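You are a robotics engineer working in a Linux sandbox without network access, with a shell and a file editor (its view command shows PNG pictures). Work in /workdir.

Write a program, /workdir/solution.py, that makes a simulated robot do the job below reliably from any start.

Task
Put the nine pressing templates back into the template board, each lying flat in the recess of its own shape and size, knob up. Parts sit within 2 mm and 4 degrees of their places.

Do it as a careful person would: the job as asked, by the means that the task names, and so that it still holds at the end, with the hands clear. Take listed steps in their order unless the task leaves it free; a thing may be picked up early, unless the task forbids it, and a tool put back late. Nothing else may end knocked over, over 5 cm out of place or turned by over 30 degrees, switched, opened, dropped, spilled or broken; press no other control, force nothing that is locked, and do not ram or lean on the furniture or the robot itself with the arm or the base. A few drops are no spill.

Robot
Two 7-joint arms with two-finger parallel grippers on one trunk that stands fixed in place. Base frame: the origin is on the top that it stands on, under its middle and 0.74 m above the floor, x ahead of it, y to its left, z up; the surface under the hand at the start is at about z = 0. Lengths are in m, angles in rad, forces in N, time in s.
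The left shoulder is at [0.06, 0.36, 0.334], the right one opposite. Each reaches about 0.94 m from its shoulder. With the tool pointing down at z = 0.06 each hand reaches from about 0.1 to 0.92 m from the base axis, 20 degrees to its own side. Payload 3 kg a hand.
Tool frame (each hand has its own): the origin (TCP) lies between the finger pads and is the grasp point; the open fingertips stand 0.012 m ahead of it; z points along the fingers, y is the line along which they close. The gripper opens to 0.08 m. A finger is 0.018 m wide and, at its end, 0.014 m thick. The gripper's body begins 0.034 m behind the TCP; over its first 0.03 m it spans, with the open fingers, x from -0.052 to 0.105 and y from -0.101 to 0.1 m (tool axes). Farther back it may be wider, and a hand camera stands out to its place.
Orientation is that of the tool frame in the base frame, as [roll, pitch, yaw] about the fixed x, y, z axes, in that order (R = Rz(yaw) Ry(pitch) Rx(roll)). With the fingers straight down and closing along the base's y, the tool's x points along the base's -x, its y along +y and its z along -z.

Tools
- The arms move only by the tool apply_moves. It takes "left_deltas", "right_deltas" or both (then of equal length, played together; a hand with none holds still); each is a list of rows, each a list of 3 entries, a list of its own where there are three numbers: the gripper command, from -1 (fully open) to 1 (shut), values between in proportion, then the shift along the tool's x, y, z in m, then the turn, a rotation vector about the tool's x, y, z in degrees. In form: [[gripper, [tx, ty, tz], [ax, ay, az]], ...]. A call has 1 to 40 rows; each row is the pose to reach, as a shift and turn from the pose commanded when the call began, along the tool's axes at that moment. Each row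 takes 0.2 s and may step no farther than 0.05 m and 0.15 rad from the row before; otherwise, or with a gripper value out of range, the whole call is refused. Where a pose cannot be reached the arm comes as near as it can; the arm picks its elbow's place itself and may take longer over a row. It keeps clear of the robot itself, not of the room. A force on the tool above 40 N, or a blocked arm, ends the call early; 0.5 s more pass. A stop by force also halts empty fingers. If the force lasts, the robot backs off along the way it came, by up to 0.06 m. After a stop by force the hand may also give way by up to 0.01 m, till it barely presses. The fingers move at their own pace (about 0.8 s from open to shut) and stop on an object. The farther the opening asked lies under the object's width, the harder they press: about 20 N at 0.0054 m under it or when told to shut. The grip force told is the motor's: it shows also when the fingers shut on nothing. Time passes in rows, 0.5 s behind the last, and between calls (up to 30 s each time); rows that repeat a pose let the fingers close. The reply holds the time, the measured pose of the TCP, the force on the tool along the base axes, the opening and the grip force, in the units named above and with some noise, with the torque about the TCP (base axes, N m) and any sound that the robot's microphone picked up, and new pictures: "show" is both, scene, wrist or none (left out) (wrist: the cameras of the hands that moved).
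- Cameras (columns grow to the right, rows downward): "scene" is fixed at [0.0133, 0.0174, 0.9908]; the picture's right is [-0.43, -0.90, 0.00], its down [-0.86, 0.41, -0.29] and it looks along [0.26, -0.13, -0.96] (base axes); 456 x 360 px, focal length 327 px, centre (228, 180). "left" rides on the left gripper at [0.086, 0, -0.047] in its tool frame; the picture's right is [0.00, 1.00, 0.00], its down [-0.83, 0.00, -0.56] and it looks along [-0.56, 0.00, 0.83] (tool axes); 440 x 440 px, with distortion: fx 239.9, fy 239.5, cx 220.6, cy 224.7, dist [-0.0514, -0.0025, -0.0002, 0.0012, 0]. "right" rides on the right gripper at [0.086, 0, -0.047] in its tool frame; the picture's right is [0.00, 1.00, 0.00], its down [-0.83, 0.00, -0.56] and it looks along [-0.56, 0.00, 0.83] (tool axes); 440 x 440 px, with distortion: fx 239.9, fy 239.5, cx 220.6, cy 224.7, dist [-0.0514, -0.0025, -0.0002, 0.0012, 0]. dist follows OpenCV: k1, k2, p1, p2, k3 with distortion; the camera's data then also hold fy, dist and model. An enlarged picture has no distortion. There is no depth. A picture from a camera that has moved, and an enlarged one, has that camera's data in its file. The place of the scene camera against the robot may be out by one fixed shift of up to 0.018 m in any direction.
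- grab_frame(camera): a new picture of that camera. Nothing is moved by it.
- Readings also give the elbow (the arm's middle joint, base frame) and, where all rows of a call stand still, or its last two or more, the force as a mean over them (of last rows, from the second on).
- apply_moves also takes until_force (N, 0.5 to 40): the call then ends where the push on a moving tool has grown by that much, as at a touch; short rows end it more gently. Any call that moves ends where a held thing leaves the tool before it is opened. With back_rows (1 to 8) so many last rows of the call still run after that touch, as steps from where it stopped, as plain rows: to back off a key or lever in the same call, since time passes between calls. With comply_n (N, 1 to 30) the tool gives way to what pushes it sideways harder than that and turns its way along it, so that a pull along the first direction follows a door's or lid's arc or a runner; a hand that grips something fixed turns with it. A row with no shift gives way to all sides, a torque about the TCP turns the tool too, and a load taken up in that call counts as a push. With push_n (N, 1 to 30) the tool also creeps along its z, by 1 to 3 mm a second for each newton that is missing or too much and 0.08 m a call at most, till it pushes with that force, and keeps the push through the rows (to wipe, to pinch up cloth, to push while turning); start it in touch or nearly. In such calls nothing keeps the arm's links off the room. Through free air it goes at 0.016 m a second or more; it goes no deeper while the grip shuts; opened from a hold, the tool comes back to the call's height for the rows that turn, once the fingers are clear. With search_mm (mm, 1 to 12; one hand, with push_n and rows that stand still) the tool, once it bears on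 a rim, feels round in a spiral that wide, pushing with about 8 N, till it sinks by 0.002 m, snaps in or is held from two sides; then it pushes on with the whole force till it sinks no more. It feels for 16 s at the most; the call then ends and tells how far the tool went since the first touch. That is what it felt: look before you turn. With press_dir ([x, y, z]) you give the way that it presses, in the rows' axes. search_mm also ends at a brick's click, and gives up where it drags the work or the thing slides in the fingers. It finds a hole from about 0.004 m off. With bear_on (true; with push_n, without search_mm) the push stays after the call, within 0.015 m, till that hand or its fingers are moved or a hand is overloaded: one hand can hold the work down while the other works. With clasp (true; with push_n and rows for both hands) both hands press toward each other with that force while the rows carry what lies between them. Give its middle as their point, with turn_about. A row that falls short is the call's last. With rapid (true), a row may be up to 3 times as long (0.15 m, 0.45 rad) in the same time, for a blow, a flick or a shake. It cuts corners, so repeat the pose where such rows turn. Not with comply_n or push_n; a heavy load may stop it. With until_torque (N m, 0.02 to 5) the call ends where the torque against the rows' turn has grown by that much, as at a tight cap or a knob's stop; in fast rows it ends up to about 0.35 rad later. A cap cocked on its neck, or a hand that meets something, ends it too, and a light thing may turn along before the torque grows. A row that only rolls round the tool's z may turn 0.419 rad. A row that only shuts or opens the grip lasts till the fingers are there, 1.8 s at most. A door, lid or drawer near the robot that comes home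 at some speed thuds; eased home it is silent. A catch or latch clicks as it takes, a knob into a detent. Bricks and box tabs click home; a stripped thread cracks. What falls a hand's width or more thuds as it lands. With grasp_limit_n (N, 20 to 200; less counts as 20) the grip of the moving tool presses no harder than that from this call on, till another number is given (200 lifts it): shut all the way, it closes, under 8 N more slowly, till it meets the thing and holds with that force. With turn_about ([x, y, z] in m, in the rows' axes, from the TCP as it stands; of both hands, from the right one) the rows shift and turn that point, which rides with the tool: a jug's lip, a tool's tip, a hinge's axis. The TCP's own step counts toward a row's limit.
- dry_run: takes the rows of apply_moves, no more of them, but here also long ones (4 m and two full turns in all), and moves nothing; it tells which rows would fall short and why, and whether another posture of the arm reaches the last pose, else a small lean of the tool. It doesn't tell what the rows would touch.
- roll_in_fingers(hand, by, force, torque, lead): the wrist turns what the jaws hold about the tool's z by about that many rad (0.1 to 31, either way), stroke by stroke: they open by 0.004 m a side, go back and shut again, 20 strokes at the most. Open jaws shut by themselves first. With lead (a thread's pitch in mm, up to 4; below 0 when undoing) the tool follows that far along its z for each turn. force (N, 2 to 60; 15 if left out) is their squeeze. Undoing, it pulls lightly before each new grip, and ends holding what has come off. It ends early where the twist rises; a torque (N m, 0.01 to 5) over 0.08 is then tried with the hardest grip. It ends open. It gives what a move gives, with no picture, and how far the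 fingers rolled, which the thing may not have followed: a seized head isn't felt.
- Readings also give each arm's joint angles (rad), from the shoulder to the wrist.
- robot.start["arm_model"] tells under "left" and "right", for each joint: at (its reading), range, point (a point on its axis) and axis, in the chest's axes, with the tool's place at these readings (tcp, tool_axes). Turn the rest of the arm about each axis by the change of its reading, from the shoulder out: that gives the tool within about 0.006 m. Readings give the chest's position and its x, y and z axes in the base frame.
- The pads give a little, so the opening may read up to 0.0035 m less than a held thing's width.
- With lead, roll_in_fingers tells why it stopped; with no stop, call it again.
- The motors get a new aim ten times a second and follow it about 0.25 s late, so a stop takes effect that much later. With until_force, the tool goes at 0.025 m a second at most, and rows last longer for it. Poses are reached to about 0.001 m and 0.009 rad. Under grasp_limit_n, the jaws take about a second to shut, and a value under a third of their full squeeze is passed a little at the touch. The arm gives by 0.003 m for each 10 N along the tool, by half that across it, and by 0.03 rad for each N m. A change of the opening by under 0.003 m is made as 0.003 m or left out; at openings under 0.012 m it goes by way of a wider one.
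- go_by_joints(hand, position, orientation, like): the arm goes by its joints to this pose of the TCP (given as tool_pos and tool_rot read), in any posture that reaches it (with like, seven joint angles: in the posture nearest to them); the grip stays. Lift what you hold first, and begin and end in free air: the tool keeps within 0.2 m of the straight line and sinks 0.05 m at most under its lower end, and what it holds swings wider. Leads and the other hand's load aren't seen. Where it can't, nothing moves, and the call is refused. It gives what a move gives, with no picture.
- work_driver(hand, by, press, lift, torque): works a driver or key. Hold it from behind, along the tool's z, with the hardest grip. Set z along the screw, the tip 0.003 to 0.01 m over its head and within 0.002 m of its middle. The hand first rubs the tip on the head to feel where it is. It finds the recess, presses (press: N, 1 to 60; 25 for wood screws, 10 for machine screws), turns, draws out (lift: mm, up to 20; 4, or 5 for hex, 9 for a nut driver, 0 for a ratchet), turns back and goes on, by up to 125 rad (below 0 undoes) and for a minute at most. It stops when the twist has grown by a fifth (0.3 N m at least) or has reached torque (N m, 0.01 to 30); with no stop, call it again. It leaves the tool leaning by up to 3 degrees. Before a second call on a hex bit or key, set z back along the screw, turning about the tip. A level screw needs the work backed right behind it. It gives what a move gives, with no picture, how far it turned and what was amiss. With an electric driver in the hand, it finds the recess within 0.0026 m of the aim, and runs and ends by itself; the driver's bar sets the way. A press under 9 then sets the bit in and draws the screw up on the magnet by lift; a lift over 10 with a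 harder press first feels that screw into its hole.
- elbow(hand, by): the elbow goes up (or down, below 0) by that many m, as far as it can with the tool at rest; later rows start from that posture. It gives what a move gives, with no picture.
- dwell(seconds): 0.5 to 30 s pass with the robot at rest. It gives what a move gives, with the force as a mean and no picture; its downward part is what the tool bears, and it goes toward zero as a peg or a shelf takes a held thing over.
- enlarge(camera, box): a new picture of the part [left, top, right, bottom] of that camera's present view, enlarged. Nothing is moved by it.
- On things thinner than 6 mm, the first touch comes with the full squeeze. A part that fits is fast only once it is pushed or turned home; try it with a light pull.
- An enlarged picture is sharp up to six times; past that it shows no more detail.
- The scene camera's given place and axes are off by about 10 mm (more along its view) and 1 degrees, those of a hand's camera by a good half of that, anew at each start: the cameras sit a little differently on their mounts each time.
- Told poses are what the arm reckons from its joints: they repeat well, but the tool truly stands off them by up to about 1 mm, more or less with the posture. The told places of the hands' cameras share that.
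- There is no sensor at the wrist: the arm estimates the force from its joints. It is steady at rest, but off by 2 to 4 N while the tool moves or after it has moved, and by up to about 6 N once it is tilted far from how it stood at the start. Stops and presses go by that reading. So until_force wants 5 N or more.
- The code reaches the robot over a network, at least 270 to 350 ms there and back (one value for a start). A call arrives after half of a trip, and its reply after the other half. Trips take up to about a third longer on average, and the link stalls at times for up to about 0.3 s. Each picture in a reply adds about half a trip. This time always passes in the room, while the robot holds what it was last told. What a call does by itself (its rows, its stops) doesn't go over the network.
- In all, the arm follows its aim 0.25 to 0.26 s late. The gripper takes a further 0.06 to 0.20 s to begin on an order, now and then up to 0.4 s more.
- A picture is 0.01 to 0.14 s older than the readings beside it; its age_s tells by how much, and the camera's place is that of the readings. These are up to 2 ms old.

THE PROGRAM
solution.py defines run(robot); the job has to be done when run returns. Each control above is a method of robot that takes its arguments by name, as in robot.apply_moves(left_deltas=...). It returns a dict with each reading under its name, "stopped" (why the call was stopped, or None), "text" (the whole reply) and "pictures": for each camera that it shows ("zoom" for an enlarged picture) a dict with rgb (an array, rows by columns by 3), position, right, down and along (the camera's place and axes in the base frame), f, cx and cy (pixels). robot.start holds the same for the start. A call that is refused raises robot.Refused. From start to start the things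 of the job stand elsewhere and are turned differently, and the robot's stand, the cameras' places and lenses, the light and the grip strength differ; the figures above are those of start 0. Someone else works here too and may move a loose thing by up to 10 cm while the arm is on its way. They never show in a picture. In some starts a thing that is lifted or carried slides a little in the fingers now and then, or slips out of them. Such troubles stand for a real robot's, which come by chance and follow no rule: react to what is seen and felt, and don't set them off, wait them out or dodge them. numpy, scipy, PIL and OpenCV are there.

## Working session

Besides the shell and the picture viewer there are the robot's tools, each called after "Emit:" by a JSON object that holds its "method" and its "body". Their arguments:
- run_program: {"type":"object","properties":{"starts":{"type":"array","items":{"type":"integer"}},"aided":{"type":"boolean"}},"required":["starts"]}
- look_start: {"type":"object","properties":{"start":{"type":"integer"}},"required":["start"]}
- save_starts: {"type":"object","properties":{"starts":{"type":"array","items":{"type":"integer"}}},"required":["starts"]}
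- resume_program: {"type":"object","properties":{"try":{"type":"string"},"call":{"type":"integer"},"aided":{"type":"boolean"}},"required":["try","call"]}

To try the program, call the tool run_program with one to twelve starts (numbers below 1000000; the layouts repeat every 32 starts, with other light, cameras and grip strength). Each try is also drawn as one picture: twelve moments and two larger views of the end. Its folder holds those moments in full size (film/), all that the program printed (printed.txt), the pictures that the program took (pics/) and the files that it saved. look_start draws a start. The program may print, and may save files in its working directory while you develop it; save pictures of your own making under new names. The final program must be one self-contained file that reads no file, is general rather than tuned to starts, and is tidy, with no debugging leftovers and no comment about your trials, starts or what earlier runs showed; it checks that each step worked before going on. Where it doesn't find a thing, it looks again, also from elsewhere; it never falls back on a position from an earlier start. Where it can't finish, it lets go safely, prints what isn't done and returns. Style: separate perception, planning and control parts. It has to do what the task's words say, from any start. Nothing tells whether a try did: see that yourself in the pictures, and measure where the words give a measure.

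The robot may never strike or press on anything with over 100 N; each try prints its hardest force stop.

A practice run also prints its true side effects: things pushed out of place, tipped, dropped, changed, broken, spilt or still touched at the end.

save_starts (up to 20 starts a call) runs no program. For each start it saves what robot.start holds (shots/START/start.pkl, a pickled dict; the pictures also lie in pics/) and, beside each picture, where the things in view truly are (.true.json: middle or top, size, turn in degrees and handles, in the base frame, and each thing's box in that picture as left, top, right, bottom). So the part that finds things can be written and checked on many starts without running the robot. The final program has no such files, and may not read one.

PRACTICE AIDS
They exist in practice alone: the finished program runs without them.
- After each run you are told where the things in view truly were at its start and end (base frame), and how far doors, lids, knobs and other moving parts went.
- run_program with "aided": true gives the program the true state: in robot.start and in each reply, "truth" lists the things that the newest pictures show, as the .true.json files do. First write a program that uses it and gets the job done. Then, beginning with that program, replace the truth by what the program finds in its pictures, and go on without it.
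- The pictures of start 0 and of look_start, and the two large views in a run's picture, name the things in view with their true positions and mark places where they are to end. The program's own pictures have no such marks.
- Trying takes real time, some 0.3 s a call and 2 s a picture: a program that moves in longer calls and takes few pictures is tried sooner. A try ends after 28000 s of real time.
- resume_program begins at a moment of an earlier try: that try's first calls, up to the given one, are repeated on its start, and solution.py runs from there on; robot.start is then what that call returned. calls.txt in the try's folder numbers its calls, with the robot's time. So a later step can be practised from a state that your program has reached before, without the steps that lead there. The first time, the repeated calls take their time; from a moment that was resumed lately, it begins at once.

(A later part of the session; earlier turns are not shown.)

Emit:
{"method": "run_program", "body": {"starts": [20000,20033,20068,20102,20135,20170,20204,20238,20275,20309,20346,20381]}}

```text
start 20000: the program ran to its end; ended at 616 s after 349 calls; force stops 0; side effects: none; picture: runs/032_start20000/film.png
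truly, at the start (base frame, m): template board middle [0.4, -0.115, 0.01], turned -90.0 degrees; cuff template middle [0.354, -0.315, 0.012], turned -165.0 degrees; placket template middle [0.245, -0.125, 0.012], turned 82.0 degrees; flap template middle [0.206, -0.008, 0.012], turned -30.0 degrees; red collar template middle [0.258, -0.39, 0.012], turned 43.0 degrees; green collar template middle [0.197, 0.103, 0.012], turned 108.0 degrees; small pocket template middle [0.166, -0.143, 0.012], turned -160.0 degrees; medium pocket template middle [0.556, 0.099, 0.012], turned -55.0 degrees; large pocket template middle [0.381, -0.402, 0.012], turned 159.0 degrees; template leaflet middle [0.64, -0.163, 0.133], turned -90.0 degrees; brass punch middle [0.498, -0.5, 0.038], turned -90.0 degrees; black die middle [0.446, -0.5, 0.024], turned -90.0 degrees; black punch middle [0.498, -0.55, 0.038], turned -90.0 degrees; punch block middle [0.472, -0.525, 0.012], turned -90.0 degrees; brass die middle [0.446, -0.55, 0.024], turned -90.0 degrees; cone cup middle [0.462, 0.227, 0.007], turned -90.0 degrees
truly, at the end (base frame, m): template board middle [0.4, -0.115, 0.01], turned -90.0 degrees; cuff template middle [0.327, -0.027, 0.026], turned -90.0 degrees; placket template middle [0.326, -0.116, 0.026], turned -90.0 degrees; flap template middle [0.325, -0.203, 0.026], turned -90.0 degrees; red collar template middle [0.399, -0.029, 0.026], turned -90.0 degrees; round pocket template middle [0.4, -0.114, 0.026], turned -90.0 degrees; green collar template middle [0.399, -0.201, 0.026], turned -90.0 degrees; small pocket template middle [0.474, -0.027, 0.026], turned -90.0 degrees; medium pocket template middle [0.474, -0.115, 0.026], turned -89.0 degrees; large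 pocket template middle [0.474, -0.203, 0.026], turned -90.0 degrees; black punch middle [0.498, -0.55, 0.038], turned -90.0 degrees; brass punch middle [0.498, -0.5, 0.038], turned -90.0 degrees; brass die middle [0.446, -0.55, 0.024], turned -90.0 degrees; black die middle [0.446, -0.5, 0.024], turned -90.0 degrees; punch block middle [0.472, -0.525, 0.012], turned -90.0 degrees; slug pan middle [0.345, -0.614, 0.007], turned -96.0 degrees
green collar: in its recess
large pocket: in its recess
flap: it doesn't lie where it was seen before
flap: in its recess
cuff: in its recess
placket: in its recess
small pocket: in its recess
red collar: in its recess
medium pocket: the move was stopped: stopped in row 4 (right hand): the held thing left the tool; the commanded pose is now the measured one
medium pocket: it has left the fingers
medium pocket: in its recess
round pocket: the fingers are empty
round pocket: it has left the fingers
round pocket: in its recess
All templates are in their recesses.

start 20033: the program ran to its end; ended at 555 s after 329 calls; force stops 0; side effects: none; picture: runs/032_start20033/film.png
truly, at the start (base frame, m): template board middle [0.408, -0.111, 0.01], turned -92.0 degrees; cuff template middle [0.389, -0.31, 0.012], turned -91.0 degrees; placket template middle [0.138, -0.045, 0.012], turned 113.0 degrees; flap template middle [0.107, 0.086, 0.012], turned 71.0 degrees; red collar template middle [0.162, -0.252, 0.012], turned 150.0 degrees; round pocket template middle [0.469, 0.13, 0.012], turned -142.0 degrees; green collar template middle [0.23, 0.019, 0.012], turned -97.0 degrees; small pocket template middle [0.262, -0.337, 0.012], turned 92.0 degrees; medium pocket template middle [0.319, 0.102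, 0.012], turned -145.0 degrees; large pocket template middle [0.131, -0.144, 0.012], turned 37.0 degrees; cone cup middle [0.462, 0.227, 0.007], turned -90.0 degrees; brass punch middle [0.498, -0.5, 0.038], turned -90.0 degrees; template leaflet middle [0.641, -0.115, 0.133], turned -90.0 degrees; black punch middle [0.498, -0.55, 0.038], turned -90.0 degrees; black die middle [0.446, -0.5, 0.024], turned -90.0 degrees; cone cup middle [0.462, 0.315, 0.007], turned -90.0 degrees
truly, at the end (base frame, m): template board middle [0.408, -0.111, 0.01], turned -92.0 degrees; cuff template middle [0.337, -0.021, 0.026], turned -92.0 degrees; placket template middle [0.334, -0.109, 0.026], turned -92.0 degrees; flap template middle [0.331, -0.196, 0.026], turned -92.0 degrees; red collar template middle [0.41, -0.024, 0.026], turned -92.0 degrees; round pocket template middle [0.409, -0.111, 0.026], turned -92.0 degrees; green collar template middle [0.405, -0.198, 0.026], turned -92.0 degrees; small pocket template middle [0.485, -0.025, 0.026], turned -92.0 degrees; medium pocket template middle [0.483, -0.113, 0.026], turned -92.0 degrees; large pocket template middle [0.48, -0.201, 0.026], turned -91.0 degrees; black punch middle [0.498, -0.55, 0.038], turned -90.0 degrees; brass punch middle [0.498, -0.5, 0.038], turned -90.0 degrees; brass die middle [0.446, -0.55, 0.024], turned -90.0 degrees; black die middle [0.446, -0.5, 0.024], turned -90.0 degrees; punch block middle [0.472, -0.525, 0.012], turned -90.0 degrees; slug pan middle [0.345, -0.614, 0.007], turned -96.0 degrees
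green collar: in its recess
round pocket: in its recess
medium pocket: in its recess
cuff: in its recess
placket: it doesn't lie where it was seen before
placket: in its recess
flap: in its recess
large pocket: in its recess
small pocket: in its recess
red collar: in its recess
All templates are in their recesses.

start 20068: the program ran to its end; ended at 514 s after 319 calls; force stops 0; side effects: none; picture: runs/032_start20068/film.png
truly, at the start (base frame, m): template board middle [0.364, -0.128, 0.01], turned -93.0 degrees; cuff template middle [0.477, -0.375, 0.012], turned -141.0 degrees; placket template middle [0.171, 0.003, 0.012], turned 10.0 degrees; flap template middle [0.271, 0.141, 0.012], turned 109.0 degrees; red collar template middle [0.142, -0.169, 0.012], turned -116.0 degrees; round pocket template middle [0.178, 0.109, 0.012], turned 111.0 degrees; green collar template middle [0.427, 0.09, 0.012], turned 61.0 degrees; small pocket template middle [0.384, -0.313, 0.012], turned -109.0 degrees; medium pocket template middle [0.185, -0.069, 0.012], turned -117.0 degrees; large pocket template middle [0.282, -0.362, 0.012], turned -129.0 degrees; template leaflet middle [0.645, -0.182, 0.133], turned -90.0 degrees; brass punch middle [0.498, -0.5, 0.038], turned -90.0 degrees; cone cup middle [0.462, 0.227, 0.007], turned -90.0 degrees; black die middle [0.446, -0.5, 0.024], turned -90.0 degrees; black punch middle [0.498, -0.55, 0.038], turned -90.0 degrees; punch block middle [0.472, -0.525, 0.012], turned -90.0 degrees
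truly, at the end (base frame, m): template board middle [0.364, -0.128, 0.01], turned -93.0 degrees; cuff template middle [0.295, -0.037, 0.026], turned -93.0 degrees; placket template middle [0.29, -0.125, 0.026], turned -93.0 degrees; flap template middle [0.285, -0.212, 0.026], turned -93.0 degrees; red collar template middle [0.368, -0.041, 0.026], turned -93.0 degrees; round pocket template middle [0.364, -0.127, 0.026], turned -93.0 degrees; green collar template middle [0.359, -0.214, 0.026], turned -93.0 degrees; small pocket template middle [0.442, -0.043, 0.026], turned -92.0 degrees; medium pocket template middle [0.438, -0.131, 0.026], turned -93.0 degrees; large pocket template middle [0.434, -0.22, 0.026], turned -93.0 degrees; black punch middle [0.498, -0.55, 0.038], turned -90.0 degrees; brass punch middle [0.498, -0.5, 0.038], turned -90.0 degrees; brass die middle [0.446, -0.55, 0.024], turned -90.0 degrees; black die middle [0.446, -0.5, 0.024], turned -90.0 degrees; punch block middle [0.472, -0.525, 0.012], turned -90.0 degrees; slug pan middle [0.345, -0.614, 0.007], turned -96.0 degrees
round pocket: in its recess
cuff: in its recess
small pocket: in its recess
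green collar: in its recess
medium pocket: the fingers are empty
medium pocket: it has left the fingers
medium pocket: in its recess
placket: in its recess
flap: in its recess
large pocket: in its recess
red collar: in its recess
All templates are in their recesses.

start 20102: the program ran to its end; ended at 631 s after 365 calls; force stops 0; side effects: none; picture: runs/032_start20102/film.png
truly, at the start (base frame, m): template board middle [0.402, -0.417, 0.01], turned -92.0 degrees; cuff template middle [0.555, -0.685, 0.012], turned 47.0 degrees; placket template middle [0.164, -0.258, 0.012], turned 143.0 degrees; flap template middle [0.212, -0.376, 0.012], turned -39.0 degrees; red collar template middle [0.13, -0.613, 0.012], turned 81.0 degrees; round pocket template middle [0.492, -0.174, 0.012], turned -133.0 degrees; green collar template middle [0.378, -0.172, 0.012], turned 133.0 degrees; small pocket template middle [0.294, -0.629, 0.012], turned 68.0 degrees; medium pocket template middle [0.285, -0.195, 0.012], turned 63.0 degrees; large pocket template middle [0.173, -0.487, 0.012], turned 132.0 degrees; cone stand leaflet middle [0.636, 0.16, 0.133], turned -90.0 degrees; cone cup middle [0.462, -0.073, 0.007], turned -90.0 degrees; cone cup middle [0.462, 0.015, 0.007], turned -90.0 degrees; slug pan middle [0.345, -0.914, 0.007], turned -96.0 degrees; black die middle [0.446, -0.8, 0.024], turned -90.0 degrees; brass die middle [0.446, -0.85, 0.024], turned -90.0 degrees
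truly, at the end (base frame, m): template board middle [0.402, -0.417, 0.01], turned -92.0 degrees; cuff template middle [0.332, -0.326, 0.026], turned -92.0 degrees; placket template middle [0.328, -0.415, 0.026], turned -92.0 degrees; flap template middle [0.324, -0.502, 0.026], turned -92.0 degrees; red collar template middle [0.405, -0.329, 0.026], turned -92.0 degrees; round pocket template middle [0.402, -0.417, 0.026], turned -92.0 degrees; green collar template middle [0.397, -0.504, 0.026], turned -92.0 degrees; small pocket template middle [0.479, -0.331, 0.026], turned -92.0 degrees; medium pocket template middle [0.476, -0.42, 0.026], turned -92.0 degrees; large pocket template middle [0.472, -0.508, 0.026], turned -93.0 degrees
green collar: in its recess
small pocket: in its recess
round pocket: in its recess
red collar: in its recess
medium pocket: in its recess
cuff: the fingers didn't close on it
cuff: it doesn't lie where it was seen before
cuff: in its recess
large pocket: no route was found
large pocket: in its recess
flap: in its recess
placket: in its recess
All templates are in their recesses.

start 20135: the program ran to its end; ended at 504 s after 306 calls; force stops 0; side effects: none; picture: runs/032_start20135/film.png
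truly, at the start (base frame, m): template board middle [0.407, -0.083, 0.01], turned -90.0 degrees; cuff template middle [0.201, -0.192, 0.012], turned -156.0 degrees; placket template middle [0.168, 0.131, 0.012], turned -61.0 degrees; flap template middle [0.165, 0.02, 0.012], turned -26.0 degrees; red collar template middle [0.476, -0.398, 0.012], turned -42.0 degrees; round pocket template middle [0.237, -0.091, 0.012], turned -80.0 degrees; green collar template middle [0.357, 0.159, 0.012], turned 59.0 degrees; small pocket template middle [0.298, -0.322, 0.012], turned -61.0 degrees; medium pocket template middle [0.123, -0.121, 0.012], turned 179.0 degrees; large pocket template middle [0.384, -0.354, 0.012], turned 27.0 degrees; template leaflet middle [0.643, -0.096, 0.133], turned -90.0 degrees; brass punch middle [0.498, -0.5, 0.038], turned -90.0 degrees; black die middle [0.446, -0.5, 0.024], turned -90.0 degrees; black punch middle [0.498, -0.55, 0.038], turned -90.0 degrees; cone cup middle [0.462, 0.227, 0.007], turned -90.0 degrees; punch block middle [0.472, -0.525, 0.012], turned -90.0 degrees
truly, at the end (base frame, m): template board middle [0.407, -0.083, 0.01], turned -90.0 degrees; cuff template middle [0.333, 0.006, 0.026], turned -90.0 degrees; placket template middle [0.333, -0.083, 0.026], turned -90.0 degrees; flap template middle [0.332, -0.171, 0.026], turned -90.0 degrees; red collar template middle [0.406, 0.004, 0.026], turned -90.0 degrees; round pocket template middle [0.407, -0.083, 0.026], turned -90.0 degrees; green collar template middle [0.406, -0.17, 0.026], turned -90.0 degrees; small pocket template middle [0.482, 0.004, 0.026], turned -90.0 degrees; medium pocket template middle [0.481, -0.084, 0.026], turned -90.0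 degrees; large pocket template middle [0.481, -0.171, 0.026], turned -90.0 degrees; black punch middle [0.498, -0.55, 0.038], turned -90.0 degrees; brass punch middle [0.498, -0.5, 0.038], turned -90.0 degrees; brass die middle [0.446, -0.55, 0.024], turned -90.0 degrees; black die middle [0.446, -0.5, 0.024], turned -90.0 degrees; punch block middle [0.472, -0.525, 0.012], turned -90.0 degrees; slug pan middle [0.345, -0.614, 0.007], turned -96.0 degrees
placket: in its recess
green collar: in its recess
flap: in its recess
round pocket: in its recess
large pocket: in its recess
red collar: in its recess
medium pocket: in its recess
cuff: in its recess
small pocket: in its recess
All templates are in their recesses.

start 20170: the program ran to its end; ended at 537 s after 332 calls; force stops 0; side effects: none; picture: runs/032_start20170/film.png
truly, at the start (base frame, m): template board middle [0.401, -0.099, 0.01], turned -89.0 degrees; cuff template middle [0.483, -0.32, 0.012], turned 75.0 degrees; placket template middle [0.194, -0.132, 0.012], turned 88.0 degrees; flap template middle [0.128, -0.055, 0.012], turned 84.0 degrees; red collar template middle [0.309, -0.346, 0.012], turned 12.0 degrees; round pocket template middle [0.366, 0.1, 0.012], turned -133.0 degrees; green collar template middle [0.116, 0.045, 0.012], turned 23.0 degrees; small pocket template middle [0.398, -0.347, 0.012], turned -7.0 degrees; medium pocket template middle [0.226, 0.005, 0.012], turned 49.0 degrees; large pocket template middle [0.197, -0.237, 0.012], turned -89.0 degrees; template leaflet middle [0.638, -0.111, 0.133], turned -88.0 degrees; brass punch middle [0.498, -0.5, 0.038], turned -90.0 degrees; black die middle [0.446, -0.5, 0.024], turned -90.0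 degrees; black punch middle [0.498, -0.55, 0.038], turned -90.0 degrees; brass die middle [0.446, -0.55, 0.024], turned -90.0 degrees; punch block middle [0.472, -0.525, 0.012], turned -90.0 degrees
truly, at the end (base frame, m): template board middle [0.401, -0.099, 0.01], turned -89.0 degrees; cuff template middle [0.325, -0.013, 0.026], turned -89.0 degrees; placket template middle [0.328, -0.101, 0.026], turned -89.0 degrees; flap template middle [0.328, -0.189, 0.026], turned -89.0 degrees; red collar template middle [0.398, -0.012, 0.026], turned -89.0 degrees; round pocket template middle [0.402, -0.099, 0.026], turned -89.0 degrees; green collar template middle [0.403, -0.186, 0.026], turned -89.0 degrees; small pocket template middle [0.473, -0.01, 0.026], turned -88.0 degrees; medium pocket template middle [0.476, -0.097, 0.026], turned -89.0 degrees; large pocket template middle [0.478, -0.185, 0.026], turned -89.0 degrees; black punch middle [0.498, -0.55, 0.038], turned -90.0 degrees; brass punch middle [0.498, -0.5, 0.038], turned -90.0 degrees; brass die middle [0.446, -0.55, 0.024], turned -90.0 degrees; black die middle [0.446, -0.5, 0.024], turned -90.0 degrees; punch block middle [0.472, -0.525, 0.012], turned -90.0 degrees; slug pan middle [0.345, -0.614, 0.007], turned -96.0 degrees
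round pocket: in its recess
medium pocket: in its recess
cuff: in its recess
green collar: in its recess
placket: it isn't seen where it was
placket: in its recess
red collar: in its recess
small pocket: in its recess
flap: in its recess
large pocket: in its recess
All templates are in their recesses.

start 20204: the program ran to its end; ended at 653 s after 367 calls; force stops 0; side effects: none; picture: runs/032_start20204/film.png
truly, at the start (base frame, m): template board middle [0.315, -0.454, 0.01], turned -92.0 degrees; cuff template middle [0.426, -0.705, 0.012], turned -86.0 degrees; placket template middle [0.129, -0.141, 0.012], turned 2.0 degrees; flap template middle [0.133, -0.464, 0.012], turned 64.0 degrees; red collar template middle [0.07, -0.608, 0.012], turned 21.0 degrees; round pocket template middle [0.446, -0.251, 0.012], turned -6.0 degrees; green collar template middle [0.322, -0.215, 0.012], turned 98.0 degrees; small pocket template middle [0.181, -0.655, 0.012], turned 18.0 degrees; large pocket template middle [0.291, -0.665, 0.012], turned 106.0 degrees; cone stand leaflet middle [0.586, 0.11, 0.133], turned -90.0 degrees; slug pan middle [0.295, -0.964, 0.007], turned -96.0 degrees; cone cup middle [0.412, -0.035, 0.007], turned -90.0 degrees; cone cup middle [0.412, -0.123, 0.007], turned -90.0 degrees; black die middle [0.396, -0.85, 0.024], turned -90.0 degrees; brass die middle [0.396, -0.9, 0.024], turned -90.0 degrees; punch block middle [0.422, -0.875, 0.012], turned -90.0 degrees
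truly, at the end (base frame, m): template board middle [0.315, -0.454, 0.01], turned -92.0 degrees; cuff template middle [0.244, -0.365, 0.026], turned -92.0 degrees; placket template middle [0.241, -0.454, 0.026], turned -92.0 degrees; flap template middle [0.237, -0.54, 0.026], turned -92.0 degrees; red collar template middle [0.316, -0.368, 0.026], turned -92.0 degrees; round pocket template middle [0.315, -0.455, 0.026], turned -92.0 degrees; green collar template middle [0.311, -0.542, 0.026], turned -92.0 degrees; small pocket template middle [0.391, -0.369, 0.026], turned -91.0 degrees; medium pocket template middle [0.389, -0.457, 0.026], turned -92.0 degrees; large pocket template middle [0.386, -0.545, 0.026], turned -91.0 degrees; template leaflet middle [0.591, -0.465, 0.133], turned -90.0 degrees
large pocket: in its recess
small pocket: in its recess
green collar: in its recess
round pocket: in its recess
red collar: in its recess
medium pocket: in its recess
placket: it stayed 3.3 mm above its seat
placket: in its recess
cuff: in its recess
flap: in its recess
All templates are in their recesses.

start 20238: the program ran to its end; ended at 603 s after 373 calls; force stops 0; side effects: none; picture: runs/032_start20238/film.png
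truly, at the start (base frame, m): template board middle [0.4, -0.171, 0.01], turned -92.0 degrees; cuff template middle [0.492, -0.415, 0.012], turned -121.0 degrees; placket template middle [0.19, -0.081, 0.012], turned 91.0 degrees; flap template middle [0.1, 0.021, 0.012], turned 140.0 degrees; red collar template middle [0.383, -0.42, 0.012], turned -139.0 degrees; round pocket template middle [0.489, 0.059, 0.012], turned -34.0 degrees; green collar template middle [0.374, 0.051, 0.012], turned -85.0 degrees; small pocket template middle [0.225, -0.466, 0.012], turned -132.0 degrees; medium pocket template middle [0.29, 0.033, 0.012], turned 5.0 degrees; large pocket template middle [0.256, -0.382, 0.012], turned -82.0 degrees; brass punch middle [0.498, -0.55, 0.038], turned -90.0 degrees; black die middle [0.446, -0.55, 0.024], turned -90.0 degrees; template leaflet middle [0.641, -0.165, 0.133], turned -90.0 degrees; black punch middle [0.498, -0.6, 0.038], turned -90.0 degrees; brass die middle [0.446, -0.6, 0.024], turned -90.0 degrees; punch block middle [0.472, -0.575, 0.012], turned -90.0 degrees
truly, at the end (base frame, m): template board middle [0.4, -0.171, 0.01], turned -92.0 degrees; cuff template middle [0.329, -0.081, 0.026], turned -92.0 degrees; placket template middle [0.326, -0.17, 0.026], turned -92.0 degrees; flap template middle [0.323, -0.257, 0.026], turned -91.0 degrees; red collar template middle [0.402, -0.083, 0.026], turned -92.0 degrees; round pocket template middle [0.4, -0.171, 0.026], turned -91.0 degrees; green collar template middle [0.397, -0.258, 0.026], turned -91.0 degrees; small pocket template middle [0.477, -0.085, 0.026], turned -91.0 degrees; medium pocket template middle [0.475, -0.173, 0.026], turned -92.0 degrees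; large pocket template middle [0.472, -0.26, 0.026], turned -91.0 degrees; brass punch middle [0.498, -0.55, 0.038], turned -90.0 degrees; black punch middle [0.498, -0.6, 0.038], turned -90.0 degrees; black die middle [0.446, -0.55, 0.024], turned -90.0 degrees; brass die middle [0.446, -0.6, 0.024], turned -90.0 degrees; punch block middle [0.472, -0.575, 0.012], turned -90.0 degrees
red collar: in its recess
green collar: in its recess
cuff: the fingers didn't close on it
cuff: it doesn't lie where it was seen before
cuff: in its recess
round pocket: in its recess
medium pocket: there is no room for the hand
medium pocket: in its recess
small pocket: in its recess
placket: in its recess
large pocket: in its recess
flap: in its recess
All templates are in their recesses.

start 20275: the program ran to its end; ended at 573 s after 326 calls; force stops 0; side effects: none; picture: runs/032_start20275/film.png
truly, at the start (base frame, m): template board middle [0.393, -0.129, 0.01], turned -89.0 degrees; cuff template middle [0.466, -0.37, 0.012], turned 16.0 degrees; placket template middle [0.224, 0.007, 0.012], turned -100.0 degrees; flap template middle [0.124, -0.046, 0.012], turned -34.0 degrees; red collar template middle [0.167, -0.252, 0.012], turned 7.0 degrees; round pocket template middle [0.502, 0.148, 0.012], turned 16.0 degrees; green collar template middle [0.376, 0.15, 0.012], turned -9.0 degrees; small pocket template middle [0.351, -0.354, 0.012], turned -128.0 degrees; medium pocket template middle [0.316, 0.065, 0.012], turned 150.0 degrees; large pocket template middle [0.223, -0.373, 0.012], turned -158.0 degrees; cone cup middle [0.462, 0.227, 0.007], turned -90.0 degrees; template leaflet middle [0.632, -0.117, 0.133], turned -89.0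 degrees; felt pad middle [0.353, 0.241, 0.021], turned -90.0 degrees; cone cup middle [0.462, 0.315, 0.007], turned -90.0 degrees; felt pad middle [0.353, 0.309, 0.021], turned -90.0 degrees; cone holder middle [0.295, 0.241, 0.031], turned -90.0 degrees
truly, at the end (base frame, m): template board middle [0.393, -0.129, 0.01], turned -89.0 degrees; cuff template middle [0.318, -0.042, 0.026], turned -90.0 degrees; placket template middle [0.32, -0.13, 0.026], turned -89.0 degrees; flap template middle [0.319, -0.217, 0.026], turned -89.0 degrees; red collar template middle [0.391, -0.042, 0.026], turned -89.0 degrees; round pocket template middle [0.393, -0.129, 0.026], turned -89.0 degrees; green collar template middle [0.393, -0.216, 0.026], turned -90.0 degrees; small pocket template middle [0.466, -0.04, 0.026], turned -89.0 degrees; medium pocket template middle [0.467, -0.128, 0.026], turned -90.0 degrees; large pocket template middle [0.468, -0.216, 0.026], turned -89.0 degrees; black punch middle [0.498, -0.55, 0.038], turned -90.0 degrees; brass punch middle [0.498, -0.5, 0.038], turned -90.0 degrees; brass die middle [0.446, -0.55, 0.024], turned -90.0 degrees; black die middle [0.446, -0.5, 0.024], turned -90.0 degrees; punch block middle [0.472, -0.525, 0.012], turned -90.0 degrees; slug pan middle [0.345, -0.614, 0.007], turned -96.0 degrees
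medium pocket: in its recess
cuff: in its recess
placket: in its recess
round pocket: in its recess
green collar: in its recess
small pocket: in its recess
flap: in its recess
red collar: in its recess
large pocket: in its recess
All templates are in their recesses.

start 20309: the program ran to its end; ended at 502 s after 316 calls; force stops 0; side effects: none; picture: runs/032_start20309/film.png
truly, at the start (base frame, m): template board middle [0.409, -0.106, 0.01], turned -89.0 degrees; cuff template middle [0.464, -0.311, 0.012], turned 25.0 degrees; placket template middle [0.236, -0.318, 0.012], turned 56.0 degrees; flap template middle [0.247, 0.06, 0.012], turned -106.0 degrees; red collar template middle [0.218, -0.131, 0.012], turned -138.0 degrees; round pocket template middle [0.499, 0.084, 0.012], turned 6.0 degrees; green collar template middle [0.405, 0.105, 0.012], turned -99.0 degrees; small pocket template middle [0.393, -0.412, 0.012], turned 38.0 degrees; medium pocket template middle [0.144, 0.056, 0.012], turned -91.0 degrees; large pocket template middle [0.203, -0.224, 0.012], turned -143.0 degrees; brass punch middle [0.498, -0.5, 0.038], turned -90.0 degrees; black punch middle [0.498, -0.55, 0.038], turned -90.0 degrees; black die middle [0.446, -0.5, 0.024], turned -90.0 degrees; punch block middle [0.472, -0.525, 0.012], turned -90.0 degrees; brass die middle [0.446, -0.55, 0.024], turned -90.0 degrees; template leaflet middle [0.641, -0.115, 0.133], turned -90.0 degrees
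truly, at the end (base frame, m): template board middle [0.409, -0.106, 0.01], turned -89.0 degrees; cuff template middle [0.333, -0.02, 0.026], turned -89.0 degrees; placket template middle [0.336, -0.108, 0.026], turned -88.0 degrees; flap template middle [0.336, -0.195, 0.026], turned -89.0 degrees; red collar template middle [0.405, -0.02, 0.026], turned -88.0 degrees; round pocket template middle [0.409, -0.105, 0.026], turned -88.0 degrees; green collar template middle [0.41, -0.193, 0.026], turned -88.0 degrees; small pocket template middle [0.48, -0.016, 0.026], turned -89.0 degrees; medium pocket template middle [0.484, -0.103, 0.026], turned -89.0 degrees; large pocket template middle [0.485, -0.192, 0.026], turned -89.0 degrees; black punch middle [0.498, -0.55, 0.038], turned -90.0 degrees; brass punch middle [0.498, -0.5, 0.038], turned -90.0 degrees; brass die middle [0.446, -0.55, 0.024], turned -90.0 degrees; black die middle [0.446, -0.5, 0.024], turned -90.0 degrees; punch block middle [0.472, -0.525, 0.012], turned -90.0 degrees; slug pan middle [0.345, -0.614, 0.007], turned -96.0 degrees
cuff: in its recess
green collar: in its recess
medium pocket: in its recess
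flap: in its recess
small pocket: in its recess
round pocket: in its recess
red collar: in its recess
large pocket: in its recess
placket: in its recess
All templates are in their recesses.

start 20346: the program ran to its end; ended at 578 s after 350 calls; force stops 0; side effects: none; picture: runs/032_start20346/film.png
truly, at the start (base frame, m): template board middle [0.402, -0.225, 0.01], turned -91.0 degrees; cuff template middle [0.399, -0.489, 0.012], turned 3.0 degrees; placket template middle [0.114, -0.013, 0.012], turned 54.0 degrees; flap template middle [0.185, -0.101, 0.012], turned -169.0 degrees; red collar template middle [0.204, -0.232, 0.012], turned 77.0 degrees; round pocket template middle [0.573, 0.093, 0.012], turned 14.0 degrees; green collar template middle [0.484, -0.001, 0.012], turned -143.0 degrees; small pocket template middle [0.419, -0.421, 0.012], turned -144.0 degrees; medium pocket template middle [0.333, 0.053, 0.012], turned -17.0 degrees; large pocket template middle [0.24, -0.472, 0.012], turned -85.0 degrees; brass punch middle [0.498, -0.6, 0.038], turned -90.0 degrees; black die middle [0.446, -0.6, 0.024], turned -90.0 degrees; black punch middle [0.498, -0.65, 0.038], turned -90.0 degrees; template leaflet middle [0.641, -0.215, 0.133], turned -90.0 degrees; brass die middle [0.446, -0.65, 0.024], turned -90.0 degrees; punch block middle [0.472, -0.625, 0.012], turned -90.0 degrees
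truly, at the end (base frame, m): template board middle [0.402, -0.225, 0.01], turned -91.0 degrees; cuff template middle [0.329, -0.136, 0.026], turned -91.0 degrees; placket template middle [0.327, -0.224, 0.026], turned -91.0 degrees; flap template middle [0.325, -0.312, 0.026], turned -91.0 degrees; red collar template middle [0.402, -0.137, 0.026], turned -91.0 degrees; round pocket template middle [0.402, -0.225, 0.026], turned -91.0 degrees; green collar template middle [0.399, -0.312, 0.026], turned -91.0 degrees; small pocket template middle [0.478, -0.138, 0.026], turned -91.0 degrees; medium pocket template middle [0.476, -0.225, 0.026], turned -91.0 degrees; large pocket template middle [0.475, -0.314, 0.026], turned -91.0 degrees; brass punch middle [0.498, -0.6, 0.038], turned -90.0 degrees; black die middle [0.446, -0.6, 0.024], turned -90.0 degrees; black punch middle [0.498, -0.65, 0.038], turned -90.0 degrees; brass die middle [0.446, -0.65, 0.024], turned -90.0 degrees; punch block middle [0.472, -0.625, 0.012], turned -90.0 degrees
small pocket: in its recess
cuff: in its recess
medium pocket: in its recess
green collar: in its recess
large pocket: in its recess
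flap: in its recess
red collar: in its recess
placket: in its recess
round pocket: in its recess
All templates are in their recesses.

start 20381: the program ran to its end; ended at 756 s after 434 calls; force stops 0; side effects: none; picture: runs/032_start20381/film.png
truly, at the start (base frame, m): template board middle [0.391, -0.285, 0.01], turned -88.0 degrees; cuff template middle [0.518, -0.577, 0.012], turned -2.0 degrees; placket template middle [0.198, -0.297, 0.012], turned -23.0 degrees; flap template middle [0.216, -0.02, 0.012], turned 118.0 degrees; red collar template middle [0.283, -0.551, 0.012], turned -74.0 degrees; round pocket template middle [0.463, -0.055, 0.012], turned 114.0 degrees; green collar template middle [0.323, -0.092, 0.012], turned 75.0 degrees; small pocket template middle [0.212, -0.42, 0.012], turned -16.0 degrees; medium pocket template middle [0.179, -0.21, 0.012], turned -12.0 degrees; large pocket template middle [0.129, -0.536, 0.012], turned -44.0 degrees; template leaflet middle [0.627, -0.283, 0.133], turned -90.0 degrees; black die middle [0.446, -0.7, 0.024], turned -90.0 degrees; brass punch middle [0.498, -0.7, 0.038], turned -90.0 degrees; cone cup middle [0.462, 0.027, 0.007], turned -90.0 degrees; brass die middle [0.446, -0.75, 0.024], turned -90.0 degrees; black punch middle [0.498, -0.75, 0.038], turned -90.0 degrees
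truly, at the end (base frame, m): template board middle [0.391, -0.285, 0.01], turned -88.0 degrees; cuff template middle [0.314, -0.2, 0.026], turned -88.0 degrees; placket template middle [0.317, -0.289, 0.026], turned -88.0 degrees; flap template middle [0.319, -0.376, 0.026], turned -88.0 degrees; red collar template middle [0.387, -0.198, 0.026], turned -88.0 degrees; round pocket template middle [0.39, -0.284, 0.026], turned -88.0 degrees; green collar template middle [0.393, -0.373, 0.026], turned -87.0 degrees; small pocket template middle [0.461, -0.194, 0.026], turned -88.0 degrees; medium pocket template middle [0.465, -0.283, 0.026], turned -88.0 degrees; large pocket template middle [0.468, -0.37, 0.026], turned -88.0 degrees; brass punch middle [0.498, -0.7, 0.038], turned -90.0 degrees; black die middle [0.446, -0.7, 0.024], turned -90.0 degrees
green collar: the move was stopped: stopped (right hand): the held thing left the tool; the commanded pose is now the measured one
green collar: it has left the fingers
green collar: in its recess
red collar: in its recess
round pocket: in its recess
cuff: in its recess
large pocket: in its recess
small pocket: the move was stopped: stopped (right hand): the held thing left the tool; the commanded pose is now the measured one
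small pocket: it has left the fingers
small pocket: in its recess
flap: in its recess
medium pocket: the move was stopped: stopped (left hand): the held thing left the tool; the commanded pose is now the measured one
medium pocket: it has left the fingers
medium pocket: the fingers are empty
medium pocket: it has left the fingers
medium pocket: in its recess
placket: in its recess
All templates are in their recesses.
```

```bash
cd /workdir; ls; wc -l solution.py; ls runs | tail -30; ls runs/032_start20381 | head -30
```

```text
dev
parts
parts_017
parts_018
parts_020
parts_021
parts_023
parts_027
parts_031
pics
runs
shots
solution.py
start0
view
2614 solution.py
029_start11
029_start18
029_start197
029_start2
029_start2002
029_start215
030_start11
030_start12
030_start197
030_start2
030_start2002
030_start215
031_start11
031_start2
031_start35
031_start41
031_start49
031_start52
032_start20000
032_start20033
032_start20068
032_start20102
032_start20135
032_start20170
032_start20204
032_start20238
032_start20275
032_start20309
032_start20346
032_start20381
calls.txt
film
film.png
pics
printed.txt
solution.py
```

View /workdir/runs/032_start20381/film.png

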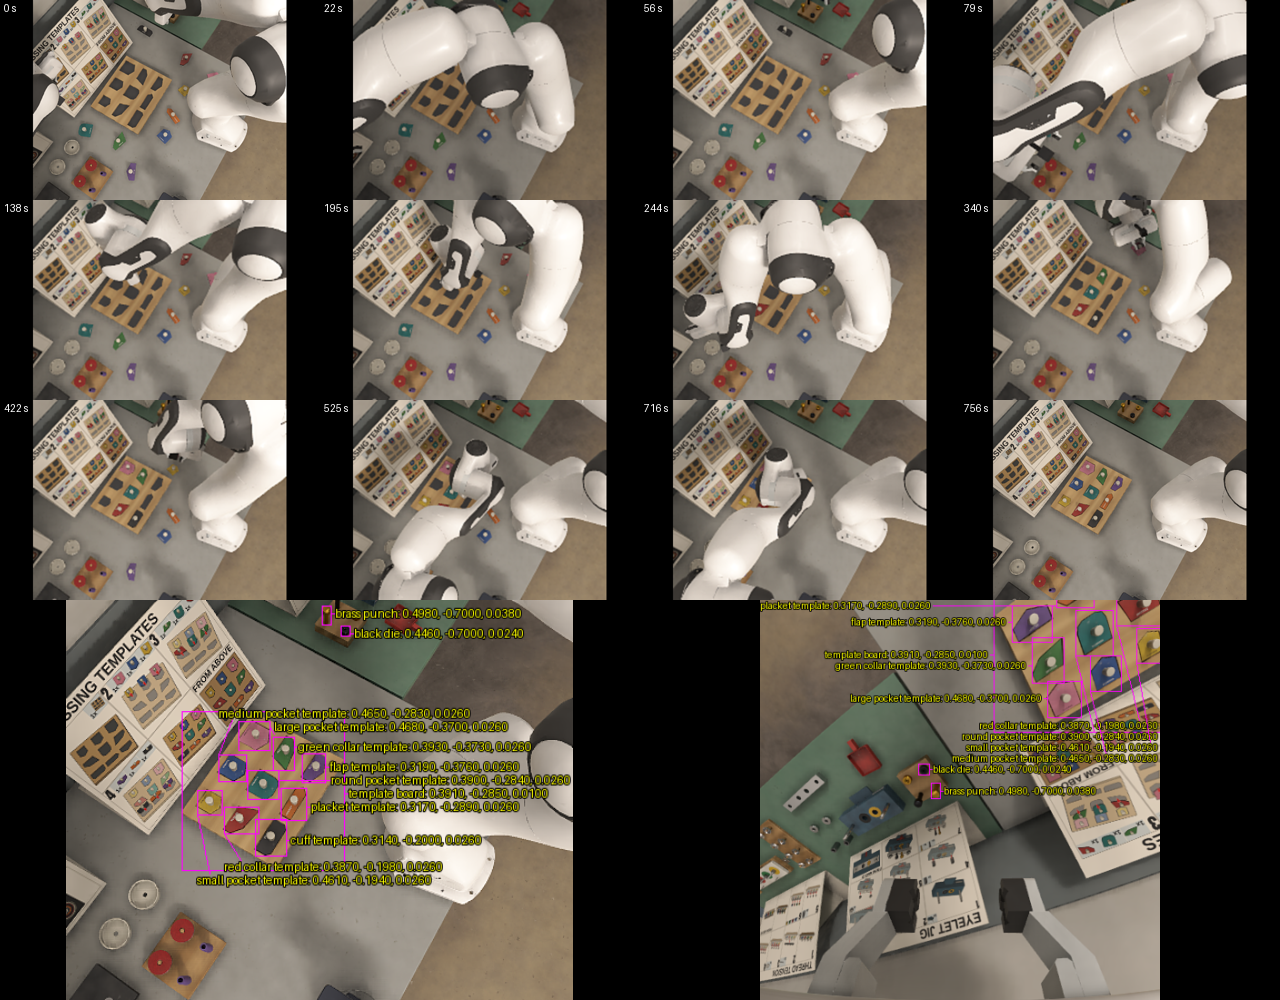

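```bash
cd /workdir; cat runs/032_start20381/printed.txt | head -80; cmp solution.py runs/032_start20381/solution.py && echo same; ls dev
```

```text
green collar: the move was stopped: stopped (right hand): the held thing left the tool; the commanded pose is now the measured one
green collar: it has left the fingers
green collar: in its recess
red collar: in its recess
round pocket: in its recess
cuff: in its recess
large pocket: in its recess
small pocket: the move was stopped: stopped (right hand): the held thing left the tool; the commanded pose is now the measured one
small pocket: it has left the fingers
small pocket: in its recess
flap: in its recess
medium pocket: the move was stopped: stopped (left hand): the held thing left the tool; the commanded pose is now the measured one
medium pocket: it has left the fingers
medium pocket: the fingers are empty
medium pocket: it has left the fingers
medium pocket: in its recess
placket: in its recess
All templates are in their recesses.
same
60_job_old.txt
build.sh
col.py
cuff_test.py
e10.py
e11.py
e12.py
e13.py
e14.py
e15.py
e16.py
e17.py
e18.py
e19.py
e20.py
e21.py
e22.py
e23.py
e24.py
e25.py
e26.py
e27.py
e28.py
e29.py
e30.py
e31.py
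e32.py
e33.py
e34.py
e35.py
e36.py
e37.py
e38.py
e39.py
e40.py
e41.py
e42.py
e43.py
e44.py
e45.py
e46.py
e47.py
e48.py
e49.py
e50.py
e51.py
e52.py
e53.py
e54.py
e55.py
e60.py
e61.py
e62.py
e63.py
e64.py
e65.py
e66.py
e67.py
e68.py
ed.py
ev.py
explore_base.py
gbj.pkl
harness.py
kin.py
kin0.py
layouts.py
lean_test.py
lib.py
m1.py
m2.py
mont.py
offset_test.py
rp.py
show.py
sum.sh
t1.py
t2.py
t3.py
t4.py
t5.py
t6.py
t7.py
t8.py
t9.py
unaided.py
v1.py
v2.py
v3.py
v4.py
x.npy
x_common.py
xb.sh
```

```bash
cd /workdir; grep -n -i -E "truth|aided|debug|open\(|imwrite|pickle|\.save|TODO|trial|start [0-9]|run [0-9]|earlier run" solution.py; echo ---; sed -n 1,60p solution.py; echo ...; tail -60 solution.py
```

```text
1448:    def is_open(start, end):
1462:                                  lambda a, b: is_open(nodes[a], nodes[b]))
1501:                if not is_open(a, b):
1908:    def open(self, hand, spread=None):
2055:                self.arms.open(hand)
2507:        self.arms.open(hand, transfer.grasp.opening)
2575:        self.arms.open(hand)
---
"""Put the nine pressing templates into their recesses in the template board.

Parts of this file:
  shapes      what the templates, the board and the hand look like
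  perception  pictures -> poses of board and templates, camera mounts, heights
  planning    kinematics, clearances, grasps and routes
  control     the robot's calls
  the job     survey, pick, insert, check

Poses are 4 x 4 matrices in the base frame; lengths are in metres.
"""
import copy
import itertools
import math
from collections import namedtuple
from dataclasses import dataclass, replace
from functools import partial, reduce

import cv2
import numpy as np
from scipy import ndimage
from scipy.optimize import least_squares
from scipy.sparse.csgraph import dijkstra
from scipy.spatial.distance import cdist
from scipy.spatial.transform import Rotation

HANDS = ("right", "left")


# ---------------------------------------------------------------------------
# Shapes
# ---------------------------------------------------------------------------

def make_pose(rotation=None, position=(0.0, 0.0, 0.0)):
    pose = np.eye(4)
    if rotation is not None:
        pose[:3, :3] = rotation
    pose[:3, 3] = position
    return pose


def rot_z(angle):
    angle = np.asarray(angle, float)
    c, s, o = np.cos(angle), np.sin(angle), np.zeros_like(angle)
    return np.stack([c, -s, o, s, c, o, o, o, o + 1], -1).reshape(angle.shape + (3, 3))


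def rot_y(angle):
    angle = np.asarray(angle, float)
    c, s, o = np.cos(angle), np.sin(angle), np.zeros_like(angle)
    return np.stack([c, o, s, o, o + 1, o, -s, o, c], -1).reshape(angle.shape + (3, 3))


def turn_toward(direction, goal, short_by=0.0):
    """The rotation that takes a unit vector the shortest way to another, or nearly so."""
    axis = np.cross(direction, goal)
    angle = math.atan2(np.linalg.norm(axis), np.dot(direction, goal)) - short_by
    return Rotation.from_rotvec(angle * axis / max(np.linalg.norm(axis), 1e-9)).as_matrix()


...
        stance = stance_above(self.room, load.hand, pose @ inverse(load.grip),
                              is_flipped(self.arms.joints(load.hand)))
        if stance.joints is None:
            load.spot = load.refuge
        self.travel(load.hand, stance)
        return stance

    def lower(self, stance, pose, above, tolerance):
        """Lower the load onto a pose, the last part straight down. Returns how high it stays."""
        hand, target = self.load.hand, pose @ inverse(self.load.grip)
        self.descend(hand, stance, raised(target, above), raised(target, -0.0015), pace=0.0015,
                     tolerance=tolerance)
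        if not self.arms.holds(hand):
            raise Setback("the fingers are empty")
        return self.arms.tool(hand)[2, 3] - target[2, 3]

    def release(self):
        """Open the fingers, note where the load lies, and draw the hand back."""
        hand = self.load.hand
        self.loose[self.load.template], self.load = self.held_pose(), None
        self.arms.open(hand)
        self.withdraw(hand)

    def set_down(self):
        """Lay the load on its spot."""
        template, spot = self.load.template, self.load.spot
        self.lower(self.carry_above(spot), spot, 0.015, tolerance=0.002)
        self.release()
        if tilt_of(spot) < STEEP:
            self.loose[template] = levelled(spot, 0.0)

    def insert(self):
        """Carry the load to its recess, line both up in one picture, lower it and look again."""
        load, hand, template = self.load, self.load.hand, self.load.template
        stance = self.carry_above(self.seat(template))
        view = self.cameras.shoot(hand, raised(self.held_pose(), -HOVER / 2)[:3, 3], 0.085)
        self.sight_load(view)
        board = self.sight_board(view, [(template, self.held_pose())])
        if board is None:
            self.search_moved_board(self.cameras.shoot(hand))
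            raise Setback("the board isn't seen where it was")
        height = self.lower(stance, board @ template.seat, RECESS_DEPTH + 0.004, tolerance=0.0004)
        if height > 0.7 * RECESS_DEPTH:
            load.misses += 1
            on_the_rim = height < 1.8 * RECESS_DEPTH
            if load.misses < 2 or not on_the_rim:
                load.spot = None if load.misses < 2 else load.refuge
                raise Setback(f"it stayed {1000 * height:.1f} mm above its seat")
        self.release()
        self.sight_template(hand, template)


def run(robot):
    job = Job(robot)
    try:
        job.run()
    except Setback as setback:
        print(f"Stopped early: {setback}")
    finally:
        job.finish()
```

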